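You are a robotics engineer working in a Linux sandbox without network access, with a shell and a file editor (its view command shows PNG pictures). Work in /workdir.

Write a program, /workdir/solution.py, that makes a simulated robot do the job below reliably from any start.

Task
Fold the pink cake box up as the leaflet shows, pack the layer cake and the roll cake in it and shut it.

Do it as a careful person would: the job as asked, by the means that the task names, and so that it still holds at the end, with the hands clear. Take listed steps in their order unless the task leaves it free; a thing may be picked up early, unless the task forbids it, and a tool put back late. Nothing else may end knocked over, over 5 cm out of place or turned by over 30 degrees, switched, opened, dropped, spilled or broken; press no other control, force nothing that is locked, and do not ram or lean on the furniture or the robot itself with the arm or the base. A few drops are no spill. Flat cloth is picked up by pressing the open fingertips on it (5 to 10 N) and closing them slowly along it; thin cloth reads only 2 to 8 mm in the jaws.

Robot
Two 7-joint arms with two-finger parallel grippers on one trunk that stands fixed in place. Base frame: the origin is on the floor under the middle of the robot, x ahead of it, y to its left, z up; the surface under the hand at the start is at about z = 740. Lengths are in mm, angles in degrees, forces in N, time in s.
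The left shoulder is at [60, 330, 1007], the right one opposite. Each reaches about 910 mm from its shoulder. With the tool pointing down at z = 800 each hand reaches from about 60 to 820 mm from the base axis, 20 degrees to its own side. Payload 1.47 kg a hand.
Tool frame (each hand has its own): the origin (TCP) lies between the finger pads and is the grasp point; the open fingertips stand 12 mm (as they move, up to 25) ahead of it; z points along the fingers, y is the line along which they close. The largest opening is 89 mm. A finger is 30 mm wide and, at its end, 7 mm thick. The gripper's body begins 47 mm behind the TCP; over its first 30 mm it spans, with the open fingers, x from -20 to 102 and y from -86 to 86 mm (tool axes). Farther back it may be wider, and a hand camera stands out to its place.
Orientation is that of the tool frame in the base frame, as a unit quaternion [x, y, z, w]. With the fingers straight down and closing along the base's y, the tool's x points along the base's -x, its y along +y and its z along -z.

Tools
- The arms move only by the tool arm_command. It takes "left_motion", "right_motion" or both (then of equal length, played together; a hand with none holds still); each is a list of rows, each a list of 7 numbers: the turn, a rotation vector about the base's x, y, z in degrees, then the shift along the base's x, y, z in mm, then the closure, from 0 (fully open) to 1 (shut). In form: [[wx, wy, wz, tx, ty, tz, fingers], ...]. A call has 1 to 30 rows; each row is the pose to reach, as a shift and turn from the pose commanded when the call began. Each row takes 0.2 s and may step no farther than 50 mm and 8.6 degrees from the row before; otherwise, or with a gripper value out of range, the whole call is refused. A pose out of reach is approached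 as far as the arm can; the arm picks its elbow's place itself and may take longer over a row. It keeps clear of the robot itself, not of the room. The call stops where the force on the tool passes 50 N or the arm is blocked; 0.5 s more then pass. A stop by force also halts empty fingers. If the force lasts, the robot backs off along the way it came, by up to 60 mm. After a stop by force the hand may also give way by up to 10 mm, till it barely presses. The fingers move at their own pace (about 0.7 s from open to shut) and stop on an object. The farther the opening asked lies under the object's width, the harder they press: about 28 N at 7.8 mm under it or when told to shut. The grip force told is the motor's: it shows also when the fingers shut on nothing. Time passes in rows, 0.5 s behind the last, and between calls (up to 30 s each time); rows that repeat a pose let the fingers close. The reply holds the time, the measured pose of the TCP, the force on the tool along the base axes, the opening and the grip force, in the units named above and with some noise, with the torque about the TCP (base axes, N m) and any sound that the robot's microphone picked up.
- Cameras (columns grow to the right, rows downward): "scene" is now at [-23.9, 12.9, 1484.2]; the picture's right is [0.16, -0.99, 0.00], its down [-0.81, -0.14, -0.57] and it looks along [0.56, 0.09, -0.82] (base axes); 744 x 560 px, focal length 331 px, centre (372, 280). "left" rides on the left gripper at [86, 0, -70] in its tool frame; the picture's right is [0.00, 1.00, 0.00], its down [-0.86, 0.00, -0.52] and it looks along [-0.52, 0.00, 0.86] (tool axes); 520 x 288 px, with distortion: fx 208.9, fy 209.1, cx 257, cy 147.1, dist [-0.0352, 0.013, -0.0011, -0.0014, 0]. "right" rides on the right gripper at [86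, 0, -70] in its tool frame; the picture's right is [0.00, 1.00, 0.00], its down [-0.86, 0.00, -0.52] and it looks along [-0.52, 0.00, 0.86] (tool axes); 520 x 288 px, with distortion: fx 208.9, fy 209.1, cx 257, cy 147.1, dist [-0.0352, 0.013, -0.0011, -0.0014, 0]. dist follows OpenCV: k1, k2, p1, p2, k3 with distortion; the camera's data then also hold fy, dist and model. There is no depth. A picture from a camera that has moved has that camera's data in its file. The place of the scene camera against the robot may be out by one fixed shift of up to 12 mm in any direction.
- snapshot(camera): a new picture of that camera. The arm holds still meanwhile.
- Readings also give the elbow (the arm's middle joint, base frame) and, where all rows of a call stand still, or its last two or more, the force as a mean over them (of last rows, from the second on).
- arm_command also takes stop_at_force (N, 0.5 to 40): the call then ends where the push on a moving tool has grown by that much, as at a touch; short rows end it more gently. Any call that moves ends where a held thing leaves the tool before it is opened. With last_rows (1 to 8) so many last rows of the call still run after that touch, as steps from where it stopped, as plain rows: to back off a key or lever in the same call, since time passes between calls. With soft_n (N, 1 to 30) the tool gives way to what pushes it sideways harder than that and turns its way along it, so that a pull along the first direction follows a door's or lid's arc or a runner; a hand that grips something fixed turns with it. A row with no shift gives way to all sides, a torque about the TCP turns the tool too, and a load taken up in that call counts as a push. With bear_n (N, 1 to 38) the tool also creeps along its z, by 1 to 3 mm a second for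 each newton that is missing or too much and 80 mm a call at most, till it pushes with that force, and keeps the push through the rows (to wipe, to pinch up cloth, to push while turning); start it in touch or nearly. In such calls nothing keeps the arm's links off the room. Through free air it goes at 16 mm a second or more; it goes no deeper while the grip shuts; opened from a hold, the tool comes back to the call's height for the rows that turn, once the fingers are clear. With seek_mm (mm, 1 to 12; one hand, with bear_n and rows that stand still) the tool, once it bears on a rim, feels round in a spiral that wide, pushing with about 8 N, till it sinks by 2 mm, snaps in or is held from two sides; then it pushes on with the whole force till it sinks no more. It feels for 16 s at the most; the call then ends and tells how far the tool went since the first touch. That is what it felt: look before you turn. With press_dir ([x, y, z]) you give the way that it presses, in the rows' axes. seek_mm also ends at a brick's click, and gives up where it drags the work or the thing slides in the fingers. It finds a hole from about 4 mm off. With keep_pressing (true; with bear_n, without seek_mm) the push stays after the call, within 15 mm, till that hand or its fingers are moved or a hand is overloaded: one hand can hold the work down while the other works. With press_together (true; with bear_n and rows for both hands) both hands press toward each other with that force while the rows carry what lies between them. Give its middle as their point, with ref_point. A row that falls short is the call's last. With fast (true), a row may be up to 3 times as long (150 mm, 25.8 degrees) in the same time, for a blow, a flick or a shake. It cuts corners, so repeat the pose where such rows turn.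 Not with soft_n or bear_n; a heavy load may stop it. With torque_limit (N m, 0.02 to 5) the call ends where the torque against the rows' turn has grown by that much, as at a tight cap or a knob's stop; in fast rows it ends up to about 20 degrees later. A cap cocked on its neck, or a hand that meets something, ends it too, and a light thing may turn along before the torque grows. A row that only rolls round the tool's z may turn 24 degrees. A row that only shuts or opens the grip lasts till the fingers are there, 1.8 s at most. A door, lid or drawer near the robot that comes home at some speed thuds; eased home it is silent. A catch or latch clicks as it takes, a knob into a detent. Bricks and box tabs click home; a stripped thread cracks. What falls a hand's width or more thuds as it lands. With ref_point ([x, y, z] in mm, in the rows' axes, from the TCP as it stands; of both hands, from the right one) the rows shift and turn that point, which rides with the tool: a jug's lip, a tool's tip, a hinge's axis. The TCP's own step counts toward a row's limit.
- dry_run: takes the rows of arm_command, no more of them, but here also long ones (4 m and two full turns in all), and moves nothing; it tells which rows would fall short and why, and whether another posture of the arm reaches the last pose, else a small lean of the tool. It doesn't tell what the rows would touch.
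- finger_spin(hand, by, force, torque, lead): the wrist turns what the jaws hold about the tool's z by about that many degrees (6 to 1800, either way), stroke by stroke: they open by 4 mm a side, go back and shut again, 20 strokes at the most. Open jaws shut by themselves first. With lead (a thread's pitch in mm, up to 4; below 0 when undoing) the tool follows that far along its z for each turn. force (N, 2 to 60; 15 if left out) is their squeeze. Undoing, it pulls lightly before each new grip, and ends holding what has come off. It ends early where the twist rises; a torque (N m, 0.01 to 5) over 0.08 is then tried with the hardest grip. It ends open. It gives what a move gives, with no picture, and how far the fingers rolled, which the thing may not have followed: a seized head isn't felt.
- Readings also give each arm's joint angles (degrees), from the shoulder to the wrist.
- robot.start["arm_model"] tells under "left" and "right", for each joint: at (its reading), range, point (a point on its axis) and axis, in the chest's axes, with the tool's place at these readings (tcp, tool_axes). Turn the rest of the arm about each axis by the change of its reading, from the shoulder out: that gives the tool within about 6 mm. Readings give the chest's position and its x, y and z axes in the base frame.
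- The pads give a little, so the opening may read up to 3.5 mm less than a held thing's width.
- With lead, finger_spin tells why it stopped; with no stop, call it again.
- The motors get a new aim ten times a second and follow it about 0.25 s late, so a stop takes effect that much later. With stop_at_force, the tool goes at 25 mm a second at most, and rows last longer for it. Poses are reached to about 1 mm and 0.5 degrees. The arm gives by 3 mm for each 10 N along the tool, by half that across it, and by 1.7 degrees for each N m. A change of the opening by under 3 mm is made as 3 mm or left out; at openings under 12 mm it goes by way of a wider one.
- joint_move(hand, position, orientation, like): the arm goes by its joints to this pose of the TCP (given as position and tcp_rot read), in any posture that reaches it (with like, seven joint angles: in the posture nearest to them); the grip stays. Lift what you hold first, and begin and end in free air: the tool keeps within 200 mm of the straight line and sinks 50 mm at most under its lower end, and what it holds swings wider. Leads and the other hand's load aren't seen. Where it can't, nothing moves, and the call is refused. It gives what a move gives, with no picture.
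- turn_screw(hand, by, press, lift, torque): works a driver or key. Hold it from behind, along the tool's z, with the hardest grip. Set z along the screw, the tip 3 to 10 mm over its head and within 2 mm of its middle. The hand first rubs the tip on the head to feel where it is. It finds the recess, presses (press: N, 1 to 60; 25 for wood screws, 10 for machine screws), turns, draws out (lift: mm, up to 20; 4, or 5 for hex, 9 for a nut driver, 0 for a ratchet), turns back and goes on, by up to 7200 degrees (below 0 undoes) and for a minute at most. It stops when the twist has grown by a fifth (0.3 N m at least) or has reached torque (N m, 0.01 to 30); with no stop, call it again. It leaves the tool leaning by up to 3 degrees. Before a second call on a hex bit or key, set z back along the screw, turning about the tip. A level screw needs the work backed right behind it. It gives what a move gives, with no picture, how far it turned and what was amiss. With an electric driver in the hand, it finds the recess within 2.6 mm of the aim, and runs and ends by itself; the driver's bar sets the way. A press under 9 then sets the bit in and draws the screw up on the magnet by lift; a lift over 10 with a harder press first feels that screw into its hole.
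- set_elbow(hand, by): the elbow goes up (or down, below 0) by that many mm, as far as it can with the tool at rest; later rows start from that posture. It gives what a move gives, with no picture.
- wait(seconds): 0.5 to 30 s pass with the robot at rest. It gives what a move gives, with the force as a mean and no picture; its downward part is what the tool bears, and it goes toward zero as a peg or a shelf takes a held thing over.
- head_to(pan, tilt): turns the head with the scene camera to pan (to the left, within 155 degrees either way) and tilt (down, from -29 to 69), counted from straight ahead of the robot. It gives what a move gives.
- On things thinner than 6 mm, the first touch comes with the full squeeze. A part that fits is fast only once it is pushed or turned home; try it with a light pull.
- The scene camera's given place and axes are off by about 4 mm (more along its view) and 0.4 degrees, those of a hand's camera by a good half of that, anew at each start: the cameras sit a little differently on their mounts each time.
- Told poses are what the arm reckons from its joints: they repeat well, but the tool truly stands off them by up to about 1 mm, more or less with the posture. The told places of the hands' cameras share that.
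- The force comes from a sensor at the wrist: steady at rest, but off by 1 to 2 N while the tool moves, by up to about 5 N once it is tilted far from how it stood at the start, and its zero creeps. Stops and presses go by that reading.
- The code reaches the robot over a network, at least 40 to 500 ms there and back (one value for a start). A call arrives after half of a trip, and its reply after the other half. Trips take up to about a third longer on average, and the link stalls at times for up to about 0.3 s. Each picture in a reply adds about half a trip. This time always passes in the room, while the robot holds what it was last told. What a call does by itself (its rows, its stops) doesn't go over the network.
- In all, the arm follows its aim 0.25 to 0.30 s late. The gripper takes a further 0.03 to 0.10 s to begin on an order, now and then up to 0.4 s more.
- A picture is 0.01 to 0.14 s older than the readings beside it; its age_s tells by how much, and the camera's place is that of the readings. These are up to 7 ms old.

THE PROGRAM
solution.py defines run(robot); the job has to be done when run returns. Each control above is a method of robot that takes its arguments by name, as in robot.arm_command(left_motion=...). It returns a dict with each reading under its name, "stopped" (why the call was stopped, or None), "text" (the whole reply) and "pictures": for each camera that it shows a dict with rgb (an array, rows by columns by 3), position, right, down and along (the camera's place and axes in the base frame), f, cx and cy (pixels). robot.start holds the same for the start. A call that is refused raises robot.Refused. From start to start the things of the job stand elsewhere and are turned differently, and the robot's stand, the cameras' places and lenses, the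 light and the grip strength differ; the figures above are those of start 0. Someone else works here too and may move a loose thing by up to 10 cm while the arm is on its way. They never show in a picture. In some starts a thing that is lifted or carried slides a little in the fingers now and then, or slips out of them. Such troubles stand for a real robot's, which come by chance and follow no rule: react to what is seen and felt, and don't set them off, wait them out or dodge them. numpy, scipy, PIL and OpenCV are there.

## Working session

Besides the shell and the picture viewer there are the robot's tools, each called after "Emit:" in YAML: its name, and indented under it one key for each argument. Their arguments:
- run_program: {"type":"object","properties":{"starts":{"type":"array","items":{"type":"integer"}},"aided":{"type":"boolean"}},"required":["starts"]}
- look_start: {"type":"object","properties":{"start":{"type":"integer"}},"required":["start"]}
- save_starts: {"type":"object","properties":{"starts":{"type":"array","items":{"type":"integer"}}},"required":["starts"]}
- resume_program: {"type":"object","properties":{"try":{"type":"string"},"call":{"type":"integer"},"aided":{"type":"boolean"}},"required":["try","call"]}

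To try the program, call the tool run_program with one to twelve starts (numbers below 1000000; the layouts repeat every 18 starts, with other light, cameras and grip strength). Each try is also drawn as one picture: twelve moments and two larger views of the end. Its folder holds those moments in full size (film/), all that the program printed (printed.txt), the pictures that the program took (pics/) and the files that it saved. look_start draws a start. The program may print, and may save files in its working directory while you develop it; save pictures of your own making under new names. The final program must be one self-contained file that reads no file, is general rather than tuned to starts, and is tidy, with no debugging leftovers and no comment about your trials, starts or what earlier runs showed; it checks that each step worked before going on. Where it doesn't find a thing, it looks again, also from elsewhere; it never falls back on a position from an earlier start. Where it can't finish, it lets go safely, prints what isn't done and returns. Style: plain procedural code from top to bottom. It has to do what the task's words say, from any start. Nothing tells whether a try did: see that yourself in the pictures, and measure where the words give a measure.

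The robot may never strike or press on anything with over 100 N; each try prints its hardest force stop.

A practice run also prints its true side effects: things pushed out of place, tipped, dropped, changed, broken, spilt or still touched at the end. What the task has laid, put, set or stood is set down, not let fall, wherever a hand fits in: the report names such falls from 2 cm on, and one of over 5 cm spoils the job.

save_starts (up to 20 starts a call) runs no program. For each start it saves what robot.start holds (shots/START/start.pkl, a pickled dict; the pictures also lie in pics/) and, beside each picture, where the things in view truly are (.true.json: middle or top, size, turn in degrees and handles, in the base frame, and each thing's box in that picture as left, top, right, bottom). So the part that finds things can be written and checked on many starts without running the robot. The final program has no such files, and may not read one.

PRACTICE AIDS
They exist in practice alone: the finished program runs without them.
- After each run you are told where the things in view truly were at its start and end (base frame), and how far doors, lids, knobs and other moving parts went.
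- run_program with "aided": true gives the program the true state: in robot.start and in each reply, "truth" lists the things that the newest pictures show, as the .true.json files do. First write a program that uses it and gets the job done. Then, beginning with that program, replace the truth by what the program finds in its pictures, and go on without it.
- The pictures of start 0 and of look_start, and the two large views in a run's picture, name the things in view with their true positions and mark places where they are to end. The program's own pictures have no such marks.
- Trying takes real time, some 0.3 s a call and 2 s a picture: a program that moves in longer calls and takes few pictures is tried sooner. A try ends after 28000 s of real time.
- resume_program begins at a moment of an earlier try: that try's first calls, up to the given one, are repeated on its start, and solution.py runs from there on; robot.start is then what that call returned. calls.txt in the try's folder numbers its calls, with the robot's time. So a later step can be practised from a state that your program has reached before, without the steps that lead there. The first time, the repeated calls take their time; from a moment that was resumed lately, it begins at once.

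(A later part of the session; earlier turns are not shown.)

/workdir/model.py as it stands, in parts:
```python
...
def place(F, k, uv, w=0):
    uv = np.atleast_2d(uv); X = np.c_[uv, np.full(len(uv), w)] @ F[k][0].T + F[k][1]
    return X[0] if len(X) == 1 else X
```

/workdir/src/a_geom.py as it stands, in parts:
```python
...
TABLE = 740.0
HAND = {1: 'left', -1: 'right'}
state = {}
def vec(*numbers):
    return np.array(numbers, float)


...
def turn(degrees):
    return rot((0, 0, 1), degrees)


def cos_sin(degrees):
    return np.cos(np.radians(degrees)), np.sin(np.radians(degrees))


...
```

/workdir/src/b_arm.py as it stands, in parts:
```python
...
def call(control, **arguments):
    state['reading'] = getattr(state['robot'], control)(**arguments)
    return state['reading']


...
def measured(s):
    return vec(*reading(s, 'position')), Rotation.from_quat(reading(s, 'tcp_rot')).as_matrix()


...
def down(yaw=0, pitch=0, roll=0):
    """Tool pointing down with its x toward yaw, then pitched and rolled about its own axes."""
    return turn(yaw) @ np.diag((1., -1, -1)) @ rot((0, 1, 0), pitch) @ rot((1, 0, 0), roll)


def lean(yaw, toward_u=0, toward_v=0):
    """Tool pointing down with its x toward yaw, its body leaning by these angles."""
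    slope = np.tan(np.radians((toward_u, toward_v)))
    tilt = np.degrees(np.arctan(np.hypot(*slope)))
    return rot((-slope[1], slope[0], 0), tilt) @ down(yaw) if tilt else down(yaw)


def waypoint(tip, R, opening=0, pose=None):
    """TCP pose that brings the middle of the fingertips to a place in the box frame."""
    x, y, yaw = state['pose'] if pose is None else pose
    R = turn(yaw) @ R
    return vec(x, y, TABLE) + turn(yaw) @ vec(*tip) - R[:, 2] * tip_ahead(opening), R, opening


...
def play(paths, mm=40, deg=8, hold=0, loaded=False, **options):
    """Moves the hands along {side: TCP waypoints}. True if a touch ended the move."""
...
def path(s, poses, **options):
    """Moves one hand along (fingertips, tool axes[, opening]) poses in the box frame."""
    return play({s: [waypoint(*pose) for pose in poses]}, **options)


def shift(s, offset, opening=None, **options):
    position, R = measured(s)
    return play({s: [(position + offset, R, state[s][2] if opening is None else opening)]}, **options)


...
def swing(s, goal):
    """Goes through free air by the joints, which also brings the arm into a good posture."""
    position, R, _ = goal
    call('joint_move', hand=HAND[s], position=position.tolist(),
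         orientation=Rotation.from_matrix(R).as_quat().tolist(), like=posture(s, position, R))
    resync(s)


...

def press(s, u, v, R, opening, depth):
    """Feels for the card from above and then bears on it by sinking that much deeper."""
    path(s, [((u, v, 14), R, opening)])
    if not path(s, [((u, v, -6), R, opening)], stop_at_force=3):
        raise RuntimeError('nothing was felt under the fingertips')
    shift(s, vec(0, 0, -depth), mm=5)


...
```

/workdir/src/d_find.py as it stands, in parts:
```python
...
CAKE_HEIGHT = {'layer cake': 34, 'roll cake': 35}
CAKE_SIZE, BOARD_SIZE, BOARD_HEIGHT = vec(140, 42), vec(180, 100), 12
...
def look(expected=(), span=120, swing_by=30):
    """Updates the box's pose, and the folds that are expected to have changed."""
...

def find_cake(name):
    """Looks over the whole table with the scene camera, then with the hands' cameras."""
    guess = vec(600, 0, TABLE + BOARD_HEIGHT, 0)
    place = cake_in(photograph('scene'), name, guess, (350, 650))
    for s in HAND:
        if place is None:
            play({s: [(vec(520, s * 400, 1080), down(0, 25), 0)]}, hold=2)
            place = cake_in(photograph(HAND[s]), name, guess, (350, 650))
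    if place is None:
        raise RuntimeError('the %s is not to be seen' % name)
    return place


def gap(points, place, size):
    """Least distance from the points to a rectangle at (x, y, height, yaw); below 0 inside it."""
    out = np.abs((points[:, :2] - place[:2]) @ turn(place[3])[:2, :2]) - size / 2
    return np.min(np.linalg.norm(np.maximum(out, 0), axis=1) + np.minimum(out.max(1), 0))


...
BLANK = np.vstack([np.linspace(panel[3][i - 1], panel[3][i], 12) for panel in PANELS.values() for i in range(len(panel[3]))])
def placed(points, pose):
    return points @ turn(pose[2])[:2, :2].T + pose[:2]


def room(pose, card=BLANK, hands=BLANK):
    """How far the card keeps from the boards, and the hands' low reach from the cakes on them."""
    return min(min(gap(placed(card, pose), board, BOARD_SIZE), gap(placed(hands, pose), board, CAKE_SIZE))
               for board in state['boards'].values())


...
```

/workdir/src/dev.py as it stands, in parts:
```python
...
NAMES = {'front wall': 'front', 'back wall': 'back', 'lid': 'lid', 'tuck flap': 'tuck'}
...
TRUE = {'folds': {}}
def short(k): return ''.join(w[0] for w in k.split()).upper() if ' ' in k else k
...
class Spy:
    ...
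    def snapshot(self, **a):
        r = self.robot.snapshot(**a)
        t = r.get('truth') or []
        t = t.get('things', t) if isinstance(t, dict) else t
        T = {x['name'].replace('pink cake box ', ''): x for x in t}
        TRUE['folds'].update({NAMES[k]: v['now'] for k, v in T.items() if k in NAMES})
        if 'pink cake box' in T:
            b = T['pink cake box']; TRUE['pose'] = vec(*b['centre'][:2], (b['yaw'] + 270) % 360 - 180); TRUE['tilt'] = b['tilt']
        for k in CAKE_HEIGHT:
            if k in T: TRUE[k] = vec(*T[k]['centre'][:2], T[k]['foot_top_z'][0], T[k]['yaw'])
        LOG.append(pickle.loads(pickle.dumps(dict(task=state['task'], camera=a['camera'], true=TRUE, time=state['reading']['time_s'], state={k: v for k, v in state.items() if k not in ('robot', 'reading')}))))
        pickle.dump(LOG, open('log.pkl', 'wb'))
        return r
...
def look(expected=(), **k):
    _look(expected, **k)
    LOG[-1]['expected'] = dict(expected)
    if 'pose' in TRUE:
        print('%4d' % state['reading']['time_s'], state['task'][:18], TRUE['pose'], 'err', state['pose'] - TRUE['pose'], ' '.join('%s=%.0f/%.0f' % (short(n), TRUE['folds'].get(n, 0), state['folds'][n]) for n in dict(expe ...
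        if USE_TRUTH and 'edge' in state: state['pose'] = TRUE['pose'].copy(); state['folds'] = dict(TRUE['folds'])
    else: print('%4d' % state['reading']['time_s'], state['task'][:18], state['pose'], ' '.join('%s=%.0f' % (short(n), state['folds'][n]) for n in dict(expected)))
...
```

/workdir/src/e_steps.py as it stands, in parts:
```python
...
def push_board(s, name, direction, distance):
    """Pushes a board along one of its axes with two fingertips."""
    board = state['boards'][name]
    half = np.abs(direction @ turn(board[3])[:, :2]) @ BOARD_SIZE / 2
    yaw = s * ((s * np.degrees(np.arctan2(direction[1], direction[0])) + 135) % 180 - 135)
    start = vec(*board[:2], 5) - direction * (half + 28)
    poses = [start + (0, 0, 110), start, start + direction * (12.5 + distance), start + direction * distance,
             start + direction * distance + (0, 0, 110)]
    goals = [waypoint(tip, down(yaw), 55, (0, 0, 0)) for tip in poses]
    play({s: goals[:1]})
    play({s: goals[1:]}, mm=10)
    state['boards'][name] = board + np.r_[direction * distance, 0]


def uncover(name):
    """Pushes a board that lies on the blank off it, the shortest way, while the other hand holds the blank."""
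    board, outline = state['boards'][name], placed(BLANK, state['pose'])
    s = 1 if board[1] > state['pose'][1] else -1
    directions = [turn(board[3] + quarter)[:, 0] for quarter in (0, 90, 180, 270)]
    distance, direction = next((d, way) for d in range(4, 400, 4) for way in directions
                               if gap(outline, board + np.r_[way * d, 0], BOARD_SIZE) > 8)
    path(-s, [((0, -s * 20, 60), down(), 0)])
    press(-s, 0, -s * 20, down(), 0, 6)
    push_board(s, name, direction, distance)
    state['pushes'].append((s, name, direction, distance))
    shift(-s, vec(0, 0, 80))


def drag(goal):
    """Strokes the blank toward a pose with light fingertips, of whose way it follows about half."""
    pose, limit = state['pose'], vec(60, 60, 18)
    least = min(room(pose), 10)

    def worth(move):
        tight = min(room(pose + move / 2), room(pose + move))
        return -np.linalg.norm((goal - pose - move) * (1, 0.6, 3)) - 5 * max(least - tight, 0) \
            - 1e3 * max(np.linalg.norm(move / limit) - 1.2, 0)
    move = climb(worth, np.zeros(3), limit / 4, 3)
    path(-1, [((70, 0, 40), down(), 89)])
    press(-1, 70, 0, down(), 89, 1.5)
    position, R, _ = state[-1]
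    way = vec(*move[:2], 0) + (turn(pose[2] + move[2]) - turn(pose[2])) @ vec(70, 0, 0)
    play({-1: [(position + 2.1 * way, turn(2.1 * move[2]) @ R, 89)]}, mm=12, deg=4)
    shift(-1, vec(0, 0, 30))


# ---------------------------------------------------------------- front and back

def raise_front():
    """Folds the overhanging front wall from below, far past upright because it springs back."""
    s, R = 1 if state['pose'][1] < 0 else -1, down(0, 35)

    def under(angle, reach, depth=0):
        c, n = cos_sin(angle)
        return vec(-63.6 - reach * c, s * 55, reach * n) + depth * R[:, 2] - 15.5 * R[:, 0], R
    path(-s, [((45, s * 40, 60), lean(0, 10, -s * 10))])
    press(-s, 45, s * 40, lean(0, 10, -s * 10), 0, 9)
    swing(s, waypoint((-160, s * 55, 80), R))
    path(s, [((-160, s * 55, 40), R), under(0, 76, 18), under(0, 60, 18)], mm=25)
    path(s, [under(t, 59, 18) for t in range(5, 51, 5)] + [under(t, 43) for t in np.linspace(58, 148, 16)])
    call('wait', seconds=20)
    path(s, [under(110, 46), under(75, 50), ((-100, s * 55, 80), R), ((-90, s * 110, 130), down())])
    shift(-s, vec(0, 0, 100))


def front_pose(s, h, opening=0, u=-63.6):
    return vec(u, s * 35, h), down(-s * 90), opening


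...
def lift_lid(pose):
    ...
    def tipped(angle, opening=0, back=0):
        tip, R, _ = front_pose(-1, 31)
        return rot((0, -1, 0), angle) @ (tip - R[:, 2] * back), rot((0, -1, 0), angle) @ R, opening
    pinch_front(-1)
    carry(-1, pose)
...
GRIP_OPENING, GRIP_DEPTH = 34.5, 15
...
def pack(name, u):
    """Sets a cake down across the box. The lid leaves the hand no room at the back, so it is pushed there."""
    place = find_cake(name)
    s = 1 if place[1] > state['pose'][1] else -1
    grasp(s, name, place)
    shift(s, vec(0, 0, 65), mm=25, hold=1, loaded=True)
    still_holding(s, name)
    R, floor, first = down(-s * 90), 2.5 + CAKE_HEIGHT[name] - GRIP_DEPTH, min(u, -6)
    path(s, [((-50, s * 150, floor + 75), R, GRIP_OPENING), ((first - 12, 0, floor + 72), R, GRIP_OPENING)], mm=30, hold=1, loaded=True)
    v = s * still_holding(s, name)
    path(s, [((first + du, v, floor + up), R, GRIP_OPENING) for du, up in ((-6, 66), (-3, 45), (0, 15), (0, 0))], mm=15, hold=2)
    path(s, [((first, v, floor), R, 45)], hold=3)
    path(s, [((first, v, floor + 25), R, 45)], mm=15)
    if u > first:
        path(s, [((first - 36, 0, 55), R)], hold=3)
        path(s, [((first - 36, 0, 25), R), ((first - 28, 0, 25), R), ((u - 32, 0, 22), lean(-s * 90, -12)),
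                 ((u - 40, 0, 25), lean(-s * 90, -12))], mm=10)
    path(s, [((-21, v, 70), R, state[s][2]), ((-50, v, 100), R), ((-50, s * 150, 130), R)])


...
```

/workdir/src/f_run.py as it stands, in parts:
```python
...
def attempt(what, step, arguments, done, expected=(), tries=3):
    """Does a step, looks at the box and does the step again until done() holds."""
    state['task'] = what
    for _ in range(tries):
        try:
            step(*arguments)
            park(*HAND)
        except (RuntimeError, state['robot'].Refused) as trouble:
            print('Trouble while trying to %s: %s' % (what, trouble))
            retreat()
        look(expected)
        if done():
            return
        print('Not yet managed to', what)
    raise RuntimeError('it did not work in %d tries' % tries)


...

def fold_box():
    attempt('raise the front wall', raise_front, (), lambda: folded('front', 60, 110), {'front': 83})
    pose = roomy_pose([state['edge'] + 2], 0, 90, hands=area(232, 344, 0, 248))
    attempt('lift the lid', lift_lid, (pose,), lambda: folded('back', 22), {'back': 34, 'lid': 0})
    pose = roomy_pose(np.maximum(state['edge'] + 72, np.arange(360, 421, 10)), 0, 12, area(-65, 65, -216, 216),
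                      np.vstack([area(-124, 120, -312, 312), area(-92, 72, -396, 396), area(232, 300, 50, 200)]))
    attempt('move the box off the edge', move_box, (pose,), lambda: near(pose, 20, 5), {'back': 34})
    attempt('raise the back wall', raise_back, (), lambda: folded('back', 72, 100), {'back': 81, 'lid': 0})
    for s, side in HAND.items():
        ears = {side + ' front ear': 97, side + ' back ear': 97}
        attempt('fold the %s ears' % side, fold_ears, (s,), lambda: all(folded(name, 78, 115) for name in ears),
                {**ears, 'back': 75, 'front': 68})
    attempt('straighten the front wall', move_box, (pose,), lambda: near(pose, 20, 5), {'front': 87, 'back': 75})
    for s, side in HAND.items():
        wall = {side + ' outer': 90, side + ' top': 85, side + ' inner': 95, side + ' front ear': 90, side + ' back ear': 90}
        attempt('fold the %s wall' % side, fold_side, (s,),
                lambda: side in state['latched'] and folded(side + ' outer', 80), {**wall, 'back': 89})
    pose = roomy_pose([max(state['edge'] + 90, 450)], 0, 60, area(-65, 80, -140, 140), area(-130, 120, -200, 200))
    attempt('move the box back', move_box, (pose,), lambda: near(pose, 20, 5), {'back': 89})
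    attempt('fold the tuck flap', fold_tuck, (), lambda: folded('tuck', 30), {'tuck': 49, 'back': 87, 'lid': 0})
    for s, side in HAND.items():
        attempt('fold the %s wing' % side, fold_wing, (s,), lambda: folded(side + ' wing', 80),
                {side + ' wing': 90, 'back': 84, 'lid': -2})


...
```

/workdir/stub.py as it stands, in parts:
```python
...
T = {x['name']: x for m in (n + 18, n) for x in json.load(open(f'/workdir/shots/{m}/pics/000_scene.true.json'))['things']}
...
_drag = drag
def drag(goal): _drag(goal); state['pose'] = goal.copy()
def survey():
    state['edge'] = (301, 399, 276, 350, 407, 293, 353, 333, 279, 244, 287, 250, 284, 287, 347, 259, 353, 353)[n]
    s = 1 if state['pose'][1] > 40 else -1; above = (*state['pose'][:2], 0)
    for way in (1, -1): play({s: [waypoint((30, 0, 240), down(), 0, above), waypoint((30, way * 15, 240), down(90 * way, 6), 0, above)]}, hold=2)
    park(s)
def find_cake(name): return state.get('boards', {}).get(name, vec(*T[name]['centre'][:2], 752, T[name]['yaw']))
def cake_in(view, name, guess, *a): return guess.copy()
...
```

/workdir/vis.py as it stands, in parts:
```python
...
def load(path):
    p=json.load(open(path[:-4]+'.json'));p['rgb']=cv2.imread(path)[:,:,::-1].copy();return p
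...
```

Emit:
run_program:
  starts: [1,9,7]
  aided: true

```text
start 1: the program ran to its end; ended at 242 s after 112 calls; force stops 0; side effects: none; picture: runs/046_start1/film.png
truly, at the start (base frame, mm): pink cake box middle [550.0, -13.0, 741.0], turned -92.0 degrees; layer cake middle [731.0, 365.0, 769.0], turned -19.0 degrees; pink cake box inside top [554.0, -13.0, 742.0], turned -92.0 degrees; roll cake middle [679.0, -310.0, 769.0], turned -159.0 degrees
truly, at the end (base frame, mm): pink cake box middle [400.0, 0.0, 741.0], turned -91.0 degrees; layer cake middle [731.0, 365.0, 769.0], turned -19.0 degrees; pink cake box inside top [404.0, 0.0, 742.0], turned -91.0 degrees; roll cake middle [679.0, -310.0, 769.0], turned -159.0 degrees; pink cake box left inner wall middle [403.0, 187.0, 741.0], turned to 0.0 degrees (shut 90.0, open 0.0); pink cake box right inner wall middle [396.0, -187.0, 741.0], turned to 0.1 degrees (shut 90.0, open 0.0); pink cake box left wall top middle [402.0, 157.0, 741.0], turned to 0.1 degrees (shut 90.0, open 0.0); pink cake box right wall top middle [397.0, -156.0, 741.0], turned to 0.1 degrees (shut 90.0, open 0.0); pink cake box left front ear middle [315.0, 115.0, 766.0], turned to -44.2 degrees (shut 90.0, open 0.0); pink cake box left outer wall middle [402.0, 125.0, 741.0], turned to 0.1 degrees (shut 90.0, open 0.0); pink cake box right front ear middle [311.0, -112.0, 766.0], turned to -44.1 degrees (shut 90.0, open 0.0); pink cake box right outer wall middle [397.0, -125.0, 741.0], turned to 0.1 degrees (shut 90.0, open 0.0); pink cake box right back ear middle [484.0, -123.0, 755.0], turned to 0.0 degrees (shut 90.0, open 0.0); pink cake box left back ear middle [489.0, 120.0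, 756.0], turned to 0.8 degrees (shut 90.0, open 0.0); pink cake box right lid wing middle [566.0, -112.0, 804.0], turned to 0.1 degrees (shut 90.0, open 0.0); pink cake box left lid wing middle [570.0, 107.0, 805.0], turned to 1.3 degrees (shut 90.0, open 0.0)
truly, parts that move: pink cake box left front ear turns from 90 (shut) to 0 (open) degrees: -0 at the start, -81.9 to 0.2 on the way, -44.2 at the end; pink cake box left inner wall turns from 90 (shut) to 0 (open) degrees: 0 at the start, 0 to 0.1 on the way, 0 at the end; pink cake box right inner wall turns from 90 (shut) to 0 (open) degrees: 0 at the start, 0 to 0.1 on the way, 0.1 at the end; pink cake box right front ear turns from 90 (shut) to 0 (open) degrees: -0 at the start, -81.9 to 0.2 on the way, -44.1 at the end; pink cake box right wall top turns from 90 (shut) to 0 (open) degrees: 0 at the start, 0 to 0.2 on the way, 0.1 at the end; pink cake box back wall turns from 90 (shut) to 0 (open) degrees: -0 at the start, -1.7 to 71.4 on the way, 31.1 at the end; pink cake box left outer wall turns from 90 (shut) to 0 (open) degrees: 0 at the start, 0 to 0.2 on the way, 0.1 at the end; pink cake box left back ear turns from 90 (shut) to 0 (open) degrees: 0 at the start, 0 to 0.8 on the way, 0.8 at the end
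   9 find the things [550. -13.  -2.] err [7.8 8.  0.7] 
      scene layer [731. 365. 752. -19.] err [ 3.  10.5  0.   1.4]
      scene roll  [ 679. -310.  752. -159.] err [12.1 11.   0.  -0.2]
     survey [ 0.   2.8 -0.4] edge 398.8 corr [-5.1  3.8 -2.9 -0.9]
  30 measure the blank [550. -13.  -2.] err [ 0.   2.6 -0.4] 
      scene layer [731. 365. 752. -19.] err None
      left layer [731. 365. 752. -19.] err [6.2 1.  0.  0.2]
      scene roll  [ 679. -310.  752. -159.] err None
      left roll  [ 679. -310.  752. -159.] err None
      right roll  [ 679. -310.  752. -159.] err [1.2 3.5 0.  0.6]
  61 drag the blank to  [493.  -9.  -1.] err [ 2.1  1.8 -0.2] 
     survey [0.4 0.3 0.1] edge 399.5 corr [-8.2 -0.5 -0.8 -0.6]
  79 measure the blank [493.  -9.  -1.] err [0.2 0.5 0.1] 
 124 raise the front wa [495.  -8.  -1.] err [-1.2  1.1 -0.4] front=86/83
 158 lift the lid [400.   0.  -3.] err [-1.9  0.6  0. ] back=0/37 lid=-0/-6
Not yet managed to lift the lid
Trouble while trying to lift the lid: a hand fell short of its pose
The left hand could not move away freely: a hand fell short of its pose
The right hand could not move away freely: a hand fell short of its pose
 193 lift the lid [447.   6.   5.] err [ 0.8  1.1 -0.4] back=0/8 lid=-0/-12
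Not yet managed to lift the lid
 227 lift the lid [400.   0.  -1.] err [-2.2  1.3  0.2] back=0/33 lid=-0/-1
Not yet managed to lift the lid
Not done: could not lift the lid (it did not work in 3 tries); the steps after it are left undone.

start 9: the program ran to its end; ended at 217 s after 100 calls; force stops 0; side effects: none; picture: runs/046_start9/film.png
truly, at the start (base frame, mm): pink cake box middle [377.0, 116.0, 741.0], turned -81.0 degrees; layer cake middle [523.0, 374.0, 769.0], turned 102.0 degrees; pink cake box inside top [381.0, 117.0, 742.0], turned -81.0 degrees; roll cake middle [607.0, -270.0, 769.0], turned 150.0 degrees; pink cake box left back ear middle [448.0, 250.0, 741.0], turned to 0.0 degrees (shut 90.0, open 0.0); pink cake box left lid wing middle [544.0, 253.0, 741.0], turned to 0.0 degrees (shut 90.0, open 0.0); pink cake box left wall top middle [353.0, 270.0, 741.0], turned to 0.0 degrees (shut 90.0, open 0.0); black work board middle [523.0, 374.0, 746.0], turned 102.0 degrees; pink cake box left outer wall middle [358.0, 239.0, 741.0], turned to 0.0 degrees (shut 90.0, open 0.0); pink cake box left inner wall middle [348.0, 301.0, 741.0], turned to 0.0 degrees (shut 90.0, open 0.0); pink cake box back wall middle [469.0, 130.0, 741.0], turned to -0.0 degrees (shut 90.0, open 0.0); pink cake box lid middle [559.0, 145.0, 741.0], turned to 0.0 degrees (shut 90.0, open 0.0); pink cake box left front ear middle [268.0, 222.0, 741.0], turned to -0.0 degrees (shut 90.0, open 0.0); pink cake box tuck flap middle [646.0, 159.0, 741.0], turned to -0.0 degrees (shut 90.0, open 0.0); pink cake box right inner wall middle [407.0, -69.0, 741.0], turned to 0.0 degrees (shut 90.0, open 0.0); pink cake box right wall top middle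 [402.0, -38.0, 741.0], turned to 0.0 degrees (shut 90.0, open 0.0)
truly, at the end (base frame, mm): pink cake box middle [275.0, 6.0, 755.0], turned -89.0 degrees; layer cake middle [523.0, 374.0, 769.0], turned 102.0 degrees; pink cake box inside top [279.0, 6.0, 755.0], turned -89.0 degrees; roll cake middle [607.0, -270.0, 769.0], turned 150.0 degrees; pink cake box right inner wall middle [277.0, -182.0, 756.0], turned to -0.0 degrees (shut 90.0, open 0.0); pink cake box left inner wall middle [273.0, 193.0, 755.0], turned to -0.1 degrees (shut 90.0, open 0.0); pink cake box right front ear middle [218.0, -117.0, 796.0], turned to -1.0 degrees (shut 90.0, open 0.0); pink cake box left front ear middle [216.0, 127.0, 796.0], turned to -1.0 degrees (shut 90.0, open 0.0); pink cake box right wall top middle [276.0, -151.0, 755.0], turned to -0.0 degrees (shut 90.0, open 0.0); pink cake box left wall top middle [273.0, 162.0, 755.0], turned to -0.2 degrees (shut 90.0, open 0.0); pink cake box right outer wall middle [276.0, -119.0, 755.0], turned to 0.3 degrees (shut 90.0, open 0.0); pink cake box left outer wall middle [274.0, 130.0, 755.0], turned to 0.2 degrees (shut 90.0, open 0.0); pink cake box left back ear middle [363.0, 128.0, 742.0], turned to 0.8 degrees (shut 90.0, open 0.0); pink cake box right back ear middle [365.0, -115.0, 742.0], turned to 0.2 degrees (shut 90.0, open 0.0); pink cake box front wall middle [218.0, 5.0, 798.0], turned to 86.6 degrees (shut 90.0, open 0.0); pink cake box left lid wing middle [458.0, 117.0, 741.0], turned to -0.2 degrees (shut 90.0, open 0.0)
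truly, parts that move: pink cake box left back ear turns from 90 (shut) to 0 (open) degrees: 0 at the start, 0 to 1.1 on the way, 0.8 at the end; pink cake box left lid wing turns from 90 (shut) to 0 (open) degrees: 0 at the start, -4.2 to 0.1 on the way, -0.2 at the end; pink cake box left wall top turns from 90 (shut) to 0 (open) degrees: 0 at the start, -0.2 to 0 on the way, -0.2 at the end; pink cake box left outer wall turns from 90 (shut) to 0 (open) degrees: 0 at the start, 0 to 0.2 on the way, 0.2 at the end; pink cake box left inner wall turns from 90 (shut) to 0 (open) degrees: 0 at the start, -0.1 to 0 on the way, -0.1 at the end; pink cake box back wall turns from 90 (shut) to 0 (open) degrees: -0 at the start, -1.6 to 34.6 on the way, 13.9 at the end; pink cake box lid turns from 90 (shut) to 0 (open) degrees: 0 at the start, -3.3 to 5.9 on the way, -3.3 at the end; pink cake box left front ear turns from 90 (shut) to 0 (open) degrees: -0 at the start, -13.2 to -0 on the way, -1 at the end
   7 find the things [377. 116.   9.] err [-4.4  3.1  0. ] 
      scene layer [523. 374. 752. 102.] err [-3.   4.8  0.   0. ]
      scene roll  [ 607. -270.  752.  150.] err [-4.5  4.5  0.   1.1]
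     survey [ 0.8 -0.8  0.1] edge 248.1 corr [10.  -1.2 -9.  -0.2]
  29 measure the blank [377. 116.   9.] err [ 0.8 -0.9  0. ] 
      scene layer [523. 374. 752. 102.] err [-0.9 -4.2  0.   1.4]
      scene roll  [ 607. -270.  752.  150.] err None
      left roll  [ 607. -270.  752.  150.] err None
      right roll  [ 607. -270.  752.  150.] err [ 0.6 -2.   0.   0.7]
  48 drag the blank to  [346.  98.   5.] err [1.  0.9 0.6] 
Trouble while trying to measure the blank: a hand fell short of its pose
The right hand could not move away freely: a hand fell short of its pose
  57 measure the blank [346.  98.   5.] err [ 1.8 -0.4  0.2] 
 102 raise the front wa [349.  97.   5.] err [-0.2 -0.5  0.2] front=86/83
 136 lift the lid [248.  -1.  -1.] err [0.6 0.8 0.5] back=-0/34 lid=0/-1
Not yet managed to lift the lid
   [stop] lift the lid stopped in row 7 (right hand): the held thing left the tool; the commanded pose is now the measured one
 168 lift the lid [273.  13.  -1.] err [ 0.9  0.8 -0.2] back=-0/29 lid=0/16
Not yet managed to lift the lid
   [stop] lift the lid stopped in row 7 (right hand): the held thing left the tool; the commanded pose is now the measured one
 201 lift the lid [275.   6.   1.] err [ 8.4  0.1 -0.1] back=-0/2 lid=0/-6
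Not yet managed to lift the lid
Not done: could not lift the lid (it did not work in 3 tries); the steps after it are left undone.

start 7: the program ran to its end; ended at 350 s after 253 calls; force stops 0; side effects: roll board was pushed out of place; picture: runs/046_start7/film.png
truly, at the start (base frame, mm): pink cake box middle [517.0, -22.0, 741.0], turned -125.0 degrees; layer cake middle [707.0, 318.0, 769.0], turned -7.0 degrees; pink cake box inside top [521.0, -24.0, 742.0], turned -125.0 degrees; roll cake middle [695.0, -264.0, 771.0], turned -152.0 degrees; bread plate middle [520.0, -1050.0, 795.0], turned 0.0 degrees; noodle dough middle [749.0, -1021.0, 799.0], turned 0.0 degrees; dough plate middle [750.0, -1020.0, 795.0], turned 0.0 degrees
truly, at the end (base frame, mm): pink cake box middle [446.0, 6.0, 741.0], turned -101.0 degrees; layer cake middle [707.0, 318.0, 769.0], turned -7.0 degrees; pink cake box inside top [450.0, 5.0, 742.0], turned -101.0 degrees; roll cake middle [716.0, -314.0, 769.0], turned -155.0 degrees; pink cake box left inner wall middle [480.0, 190.0, 741.0], turned to -0.0 degrees (shut 90.0, open 0.0); pink cake box right inner wall middle [412.0, -178.0, 741.0], turned to 0.0 degrees (shut 90.0, open 0.0); pink cake box left wall top middle [475.0, 159.0, 741.0], turned to 0.0 degrees (shut 90.0, open 0.0); pink cake box right wall top middle [417.0, -148.0, 741.0], turned to 0.0 degrees (shut 90.0, open 0.0); pink cake box left front ear middle [379.0, 142.0, 741.0], turned to 0.0 degrees (shut 90.0, open 0.0); pink cake box left outer wall middle [469.0, 128.0, 741.0], turned to 0.0 degrees (shut 90.0, open 0.0); pink cake box right back ear middle [513.0, -131.0, 741.0], turned to 0.4 degrees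 (shut 90.0, open 0.0); pink cake box right outer wall middle [423.0, -117.0, 741.0], turned to 0.0 degrees (shut 90.0, open 0.0); pink cake box left back ear middle [558.0, 109.0, 741.0], turned to 0.1 degrees (shut 90.0, open 0.0); pink cake box right front ear middle [334.0, -97.0, 741.0], turned to 0.0 degrees (shut 90.0, open 0.0); pink cake box right lid wing middle [609.0, -136.0, 741.0], turned to 0.3 degrees (shut 90.0, open 0.0); black work board middle [707.0, 318.0, 746.0], turned -7.0 degrees
truly, parts that move: pink cake box right inner wall turns from 90 (shut) to 0 (open) degrees: -0 at the start, -0 to -0 on the way, 0 at the end; pink cake box right wall top turns from 90 (shut) to 0 (open) degrees: -0 at the start, -0 to -0 on the way, 0 at the end; pink cake box right back ear turns from 90 (shut) to 0 (open) degrees: 0 at the start, 0 to 0.5 on the way, 0.4 at the end; pink cake box right outer wall turns from 90 (shut) to 0 (open) degrees: 0.1 at the start, 0 to 0.1 on the way, 0 at the end; pink cake box back wall turns from 90 (shut) to 0 (open) degrees: 0 at the start, 0 to 0 on the way, -0 at the end; pink cake box front wall turns from 90 (shut) to 0 (open) degrees: 0 at the start, 0 to 0.1 on the way, 0.1 at the end; pink cake box left outer wall turns from 90 (shut) to 0 (open) degrees: -0 at the start, -0 to 0.1 on the way, 0 at the end; pink cake box left back ear turns from 90 (shut) to 0 (open) degrees: -0 at the start, -0 to 0.1 on the way, 0.1 at the end
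 0.4] 
      scene layer [707. 318. 752.  -7.] err [ 3.   2.   0.  -0.5]
      scene roll  [ 695. -264.  752. -152.] err [10.2  4.1  0.  -2.5]
  54 push the board off [517. -22. -35.] err [ 1.6 -0.8  0.4] 
      scene roll  [ 716. -314.  752. -155.] err None
      left roll  [ 716. -314.  752. -155.] err None
      right roll  [ 716. -314.  752. -155.] err [ 3.4  1.   0.  -0.2]
  72 drag the blank to  [501. -12. -33.] err [-0.4 -1.2 -0.2] 
  81 drag the blank to  [484.  -6. -29.] err [-0.1 -1.5  0.2] 
  90 drag the blank to  [454.  -4. -22.] err [ 1.5 -1.1  0.1] 
  98 drag the blank to  [454.  -4. -22.] err [ 0.7 -1.3  0.5] 
 107 drag the blank to  [453.  -4. -21.] err [ 0.6 -0.9 -0.2] 
 116 drag the blank to  [453.  -4. -21.] err [ 0.1 -1.1  0.4] 
 125 drag the blank to  [452.  -4. -20.] err [ 0.6 -0.9 -0.4] 
 134 drag the blank to  [452.  -4. -20.] err [ 0.7 -1.5  0. ] 
 143 drag the blank to  [452.  -5. -20.] err [ 0.1 -0.5  0.3] 
 152 drag the blank to  [452.  -5. -19.] err [ 0.7 -0.8 -0.4] 
 161 drag the blank to  [451.  -5. -19.] err [ 0.6 -0.4  0.2] 
 172 drag the blank to  [451.  -5. -19.] err [ 0.5 -0.9  0.4] 
 180 drag the blank to  [450.  -5. -18.] err [ 1.1 -1.1 -0.3] 
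 189 drag the blank to  [450.  -5. -18.] err [-0.2 -0.9  0.1] 
     survey [1.5 0.5 0. ] edge 350.5 corr [14.9  4.5  9.1 -0. ]
 205 measure the blank [450.  -5. -18.] err [1.5 0.5 0. ] 
 215 drag the blank to  [448.   0. -16.] err [1.4 0.6 0.4] 
 224 drag the blank to  [448.   3. -15.] err [-0.2  0.9 -0.2] 
 232 drag the blank to  [447.   4. -14.] err [ 0.6  0.7 -0.4] 
 241 drag the blank to  [446.   4. -14.] err [ 0.2  1.3 -0.1] 
 250 drag the blank to  [446.   5. -13.] err [-0.2  0.5 -0.2] 
 257 drag the blank to  [446.   6. -13.] err [ 0.1  0.5 -0.1] 
 265 drag the blank to  [446.   6. -13.] err [0.9 0.6 0.2] 
 274 drag the blank to  [446.   6. -12.] err [ 1.2  0.9 -0.5] 
 282 drag the blank to  [446.   6. -12.] err [-0.1  0.8 -0.2] 
 290 drag the blank to  [445.   6. -12.] err [0.9 1.1 0.2] 
 298 drag the blank to  [445.   6. -11.] err [ 0.9  0.6 -0.5] 
 306 drag the blank to  [445.   5. -11.] err [ 1.1  1.6 -0.2] 
 313 drag the blank to  [446.   5. -11.] err [-0.1  1.5  0. ] 
 321 drag the blank to  [446.   6. -11.] err [0.9 0.3 0.4] 
     survey [ 1.  -1.1  0.6] edge 352.0 corr [14.5 -0.5  9.5  0.3]
 336 measure the blank [446.   6. -11.] err [ 1.  -1.3  0.7] 
Not done: could not measure the blank (the blank does not follow the fingers); the steps after it are left undone.
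```

```bash
cd /workdir && ls runs/046_start7/ runs/046_start7/pics | head -30; sed -n 20,36p runs/046_start9/calls.txt; head -12 runs/046_start7/printed.txt; python3 - <<'E'
import pickle
L=pickle.load(open('runs/046_start7/log.pkl','rb'))
print([(i,l['camera'],l['task'][:6]) for i,l in enumerate(L)][:22])
E
```

```text
runs/046_start7/:
calls.txt
film
film.png
log.pkl
pics
printed.txt
solution.py

runs/046_start7/pics:
000_left.json
000_left.png
000_right.json
000_right.png
000_scene.json
000_scene.png
005_scene.json
005_scene.png
006_scene.json
006_scene.png
007_scene.json
007_scene.png
010_right.json
010_right.png
013_right.json
013_right.png
015_scene.json
015_scene.png
017_scene.json
017_scene.png
20 37.1 s snapshot
21 41.7 s arm_command
22 42.7 s arm_command
23 44.2 s arm_command
24 45.0 s arm_command
25 47.3 s arm_command
26 48.1 s arm_command
27 48.2 s snapshot
28 50.7 s arm_command
29 51.5 s arm_command
30 53.2 s arm_command
31 54.0 s arm_command
32 55.6 s joint_move
33 57.7 s joint_move
34 57.8 s snapshot
35 61.3 s arm_command
36 63.1 s arm_command
   9 find the things [517. -22. -35.] err [-19.6  -2.4   0.3] 
      scene layer [707. 318. 752.  -7.] err [-21.   -7.2   0.    0.8]
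      scene roll  [ 695. -264.  752. -152.] err [-24.2   1.5   0.   -1. ]
     survey [1.5 0.2 0.3] edge 351.4 corr [12.   1.5 14.   0.1]
  29 measure the blank [517. -22. -35.] err [1.1 0.2 0.4] 
      scene layer [707. 318. 752.  -7.] err [ 3.   2.   0.  -0.5]
      scene roll  [ 695. -264.  752. -152.] err [10.2  4.1  0.  -2.5]
  54 push the board off [517. -22. -35.] err [ 1.6 -0.8  0.4] 
      scene roll  [ 716. -314.  752. -155.] err None
      left roll  [ 716. -314.  752. -155.] err None
      right roll  [ 716. -314.  752. -155.] err [ 3.4  1.   0.  -0.2]
  72 drag the blank to  [501. -12. -33.] err [-0.4 -1.2 -0.2] 
[(0, 'scene', 'find t'), (1, 'scene', 'find t'), (2, 'scene', 'find t'), (3, 'right', 'measur'), (4, 'right', 'measur'), (5, 'scene', 'measur'), (6, 'scene', 'measur'), (7, 'scene', 'measur'), (8, 'scene', 'measur'), (9, 'scene', 'push t'), (10, 'scene', 'push t'), (11, 'left', 'push t'), (12, 'right', 'push t'), (13, 'scene', 'drag t'), (14, 'scene', 'drag t'), (15, 'scene', 'drag t'), (16, 'scene', 'drag t'), (17, 'scene', 'drag t'), (18, 'scene', 'drag t'), (19, 'scene', 'drag t'), (20, 'scene', 'drag t'), (21, 'scene', 'drag t')]
```

View /workdir/runs/046_start7/film.png

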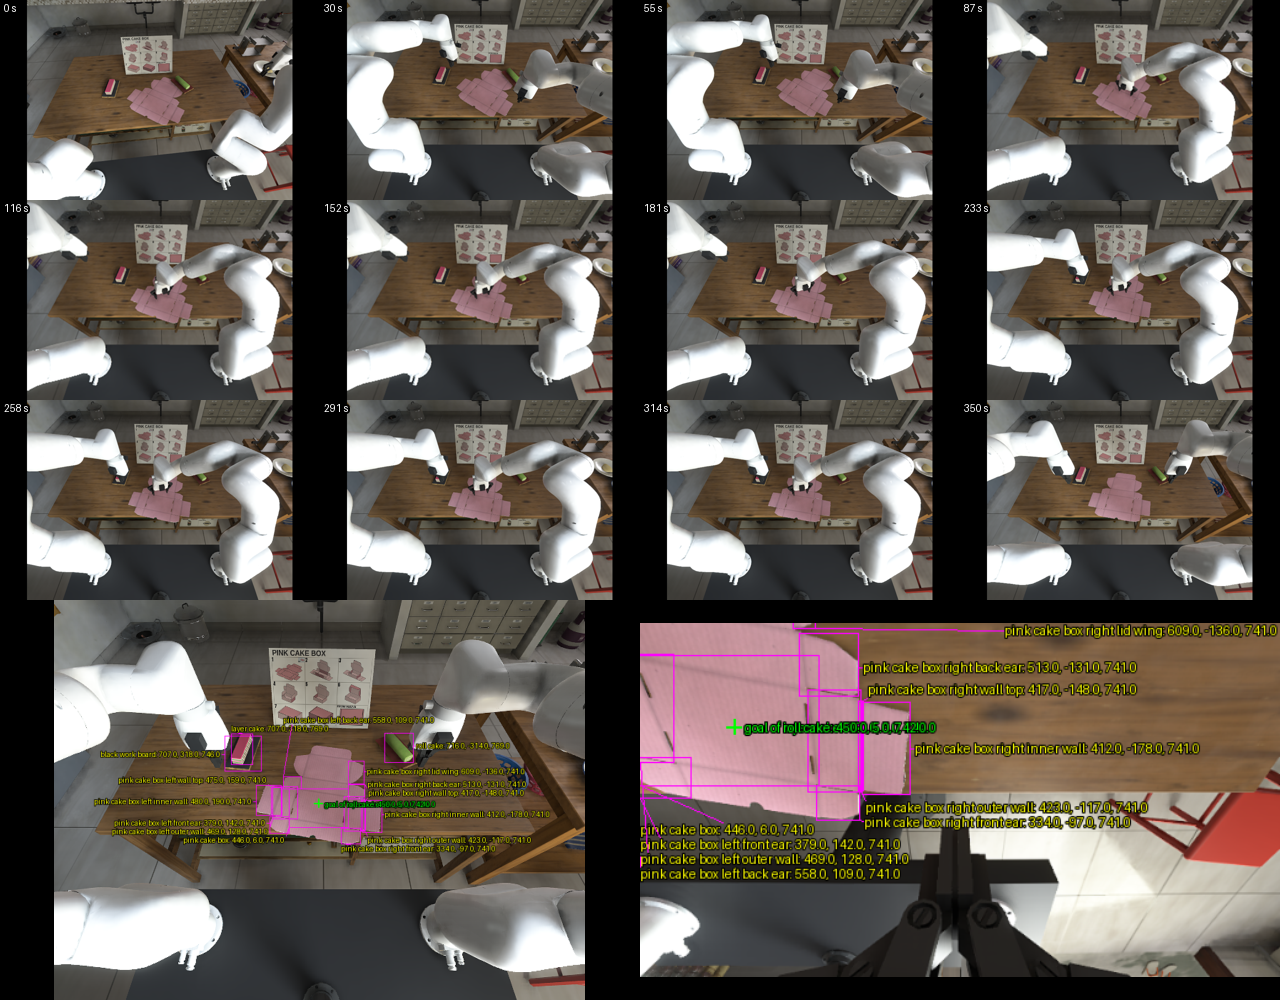

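```bash
cd /workdir && python3 - <<'E'
p='src/e_steps.py'; s=open(p).read()
i=s.index('def drag(goal)'); j=s.index('# ---------------------------------------------------------------- front and back')
s=s[:i]+'''def overhang():
    """How far the outermost end of the front wall juts over the table's edge."""
    return state['edge'] - placed(vec((-121.5, 45), (-121.5, -45)), state['pose'])[:, 0].min()


def drag():
    """Strokes the blank toward the table's edge with light fingertips, of whose way it follows about half."""
    pose, way = state['pose'], np.clip(overhang() - 30, -65, 40)
    move = max((vec(way, aside, 0) for aside in range(-40, 41, 4)),
               key=lambda move: sum(min(room(pose + share * move), 10) for share in (0.2, 0.5, 1.2)) - 0.05 * abs(move[1]))
    path(-1, [((70, 0, 60), down(), 89)])
    press(-1, 70, 0, down(), 89, 1.5)
    position, R, _ = state[-1]
    play({-1: [(position + 2.1 * move, R, 89)]}, mm=12)
    shift(-1, vec(0, 0, 50))


'''+s[j:]
i=s.index('def raise_front'); j=s.index('def front_pose')
s=s[:i]+'''def raise_front():
    """Folds the overhanging front wall from below, far past upright because it springs back."""
    v, R = np.copysign(55, state['pose'][2]), down(0, 35)
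    s = 1 if placed(vec(-270, v), state['pose'])[1] < 0 else -1

    def under(angle, reach, depth=0):
        c, n = cos_sin(angle)
        return vec(-63.6 - reach * c, v, reach * n) + depth * R[:, 2] - 15.5 * R[:, 0], R
    path(-s, [((45, 0.7 * v, 60), lean(0, 10, -s * 10))])
    press(-s, 45, 0.7 * v, lean(0, 10, -s * 10), 0, 9)
    swing(s, waypoint((-160, v, 80), R))
    path(s, [((-160, v, 40), R), under(0, 76, 18), under(0, 60, 18)], mm=25)
    path(s, [under(t, 59, 18) for t in range(5, 51, 5)] + [under(t, 43) for t in np.linspace(58, 148, 16)])
    call('wait', seconds=20)
    path(s, [under(110, 46), under(75, 50), ((-100, v, 80), R), ((-110, s * 110, 130), down())])
    shift(-s, vec(0, 0, 100))


'''+s[j:]
s=s.replace("""    path(s, [((-50, s * 150, floor + 75), R, GRIP_OPENING), ((first - 12, 0, floor + 72), R, GRIP_OPENING)], mm=30, hold=1, loaded=True)
""","""    u_now, v_now = (place[:2] - state['pose'][:2]) @ turn(state['pose'][2])[:2, :2]
    stops = ((u_now, s * max(abs(v_now), 215)), (-50, s * 215), (-50, s * 100), (first - 12, 0))
    path(s, [((*stop, floor + 74), R, GRIP_OPENING) for stop in stops], mm=30, hold=1, loaded=True)
""")
open(p,'w').write(s)

p='src/b_arm.py'; s=open(p).read()
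s=s.replace('''def press(s, u''','''def stand_aside():
    """Takes both hands out of the scene camera's view of the table."""
    for s in HAND:
        position = vec(310, s * 440, 1000)
        if np.linalg.norm(measured(s)[0] - position) > 10:
            swing(s, (position, down(), 0))


def press(s, u''')
open(p,'w').write(s)

p='src/d_find.py'; s=open(p).read()
s=s.replace("""    guess = vec(600, 0, TABLE + BOARD_HEIGHT, 0)
""","""    stand_aside()
    guess = vec(600, 0, TABLE + BOARD_HEIGHT, 0)
""")
open(p,'w').write(s)

p='src/f_run.py'; s=open(p).read()
i=s.index("    for s in HAND:\n        swing(s, (vec(310"); j=s.index('def fold_box')
s=s[:i]+'''    stand_aside()
    look(span=280, swing_by=90)
    attempt('measure the blank', survey, (), lambda: 'edge' in state)
    state['boards'] = {name: find_cake(name) for name in CAKE_HEIGHT}
    for name in CAKE_HEIGHT:
        def clear():
            return gap(placed(BLANK, state['pose']), state['boards'][name], BOARD_SIZE) > -4
        if not clear():
            attempt('push the board off the blank', uncover, (name,), clear)
    if overhang() < 20:
        attempt('drag the blank to the edge', drag, (), lambda: overhang() > 20, tries=10)


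'''+s[j:]
s=s.replace("""    state['task'] = what
    for _ in range(tries):""","""    state['task'] = what
    for _ in range(tries):""").replace("        print('Not yet managed to', what)\n","")
open(p,'w').write(s)

p='src/e_steps.py'; s=open(p).read()
s=s.replace("""    state['boards'][name] = board + np.r_[direction * distance, 0]
""","")
s=s.replace("""    shift(-s, vec(0, 0, 80))
""","""    shift(-s, vec(0, 0, 80))
    state['boards'][name] = find_cake(name)
""")
open(p,'w').write(s)

p='src/dev.py'; s=open(p).read()
s=s.replace("""    return r
class Spy""","""    if 'short' in r['text'] or 'reach' in r['text']: print('   [text]', state['task'], control, r['text'][:200].replace('\\n', ' | '))
    return r
class Spy""")
s=s.replace("TRUE['folds'].update({NAMES[k]: v['now'] for k, v in T.items() if k in NAMES})","TRUE['folds'] = {NAMES[k]: v['now'] for k, v in T.items() if k in NAMES}")
s=s.replace("' '.join('%s=%.0f/%.0f' % (short(n), TRUE['folds'].get(n, 0), state['folds'][n])","' '.join('%s=%.0f/%.0f' % (short(n), TRUE['folds'].get(n, np.nan), state['folds'][n])")
s=s.replace("state['pose'] = TRUE['pose'].copy(); state['folds'] = dict(TRUE['folds'])","state['pose'] = TRUE['pose'].copy(); state['folds'].update({**dict(expected), **TRUE['folds']})")
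open(p,'w').write(s)

p='stub.py'; s=open(p).read()
s=s.replace("def drag(goal): _drag(goal); state['pose'] = goal.copy()","def drag():\n    _drag(); state['pose'] = state['pose'] + (np.clip(overhang() - 30, -65, 40), 0, 0)")
s=s.replace("350, 407, 293, 353, 333, 279, 244,","350, 407, 293, 353, 351, 279, 248,")
s=s.replace("def find_cake(name): return state.get('boards', {}).get(name, vec(*T[name]['centre'][:2], 752, T[name]['yaw']))",
"def find_cake(name):\n    stand_aside(); return vec(*T[name]['centre'][:2], 752, T[name]['yaw']) + sum(np.r_[d * k, 0] for _, nm, d, k in state['pushes'] if nm == name and 'pack' not in state['task'])")
open(p,'w').write(s)
E
./build.sh False; for n in $(seq 0 17); do echo -n "== $n "; python3 stub.py $n -r | grep -v '^6..\.' | grep -v "margin [0-9]" | sed 's/The box is.*//' | tr -s '\n' | paste -sd'\n'; done
```

```text
== 0 [399.  80.] [303.   0.] [410.   0.] [450.  54.] 
== 1 [492. -13.] [401.   0.] [471.  12.] [489.   0.] 
== 2 [374.  98.] [278.   0.] [380.   0.] [450.   0.] 
== 3 [445. 102.] [352.   0.] [422.   0.] [450.   0.] 
== 4 [506. -28.] [409.   0.] [479.   0.] [497.   0.] 
   ('raise the back wall', 'left') margin -2 413 [   1.   84.   20.   23.   31.   81. -103.] [749.  89. 795.] 3
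== 5 [394.   7.] [295. -18.] [420.   0.] [450.   0.] 
== 6 [452.  90.] [355.  36.] [425.   0.] [450.   0.] 
== 7 [452. -22.] [353.   0.] [423.   0.] [450.   0.] 
== 8 [379. -22.] [281.   0.] [410.   0.] [450.   0.] 
== 9 [345. 116.] [250.   0.] [370.   0.] [450.   6.] 
== 10 [394. -34.] [289.   0.] [420.   0.] [450.   0.] 
== 11 [347. -61.] [252. -54.] [380.   0.] [450.  -6.] 
== 12 [384. 118.] [286.   0.] [360.   6.] [450.   0.] 
== 13 [387. -61.] [289. -66.] [420. -12.] [450.   0.] 
== 14 [451. -43.] [349. -84.] [420. -12.] [450.   0.] 
== 15 [357. -30.] [261.   0.] [360.   0.] [450.   0.] 
== 16 [450.  96.] [355.   6.] [425.   0.] [450.   0.] 
== 17 [451.  43.] [355.   0.] [425.   0.] [450.   0.] 
```

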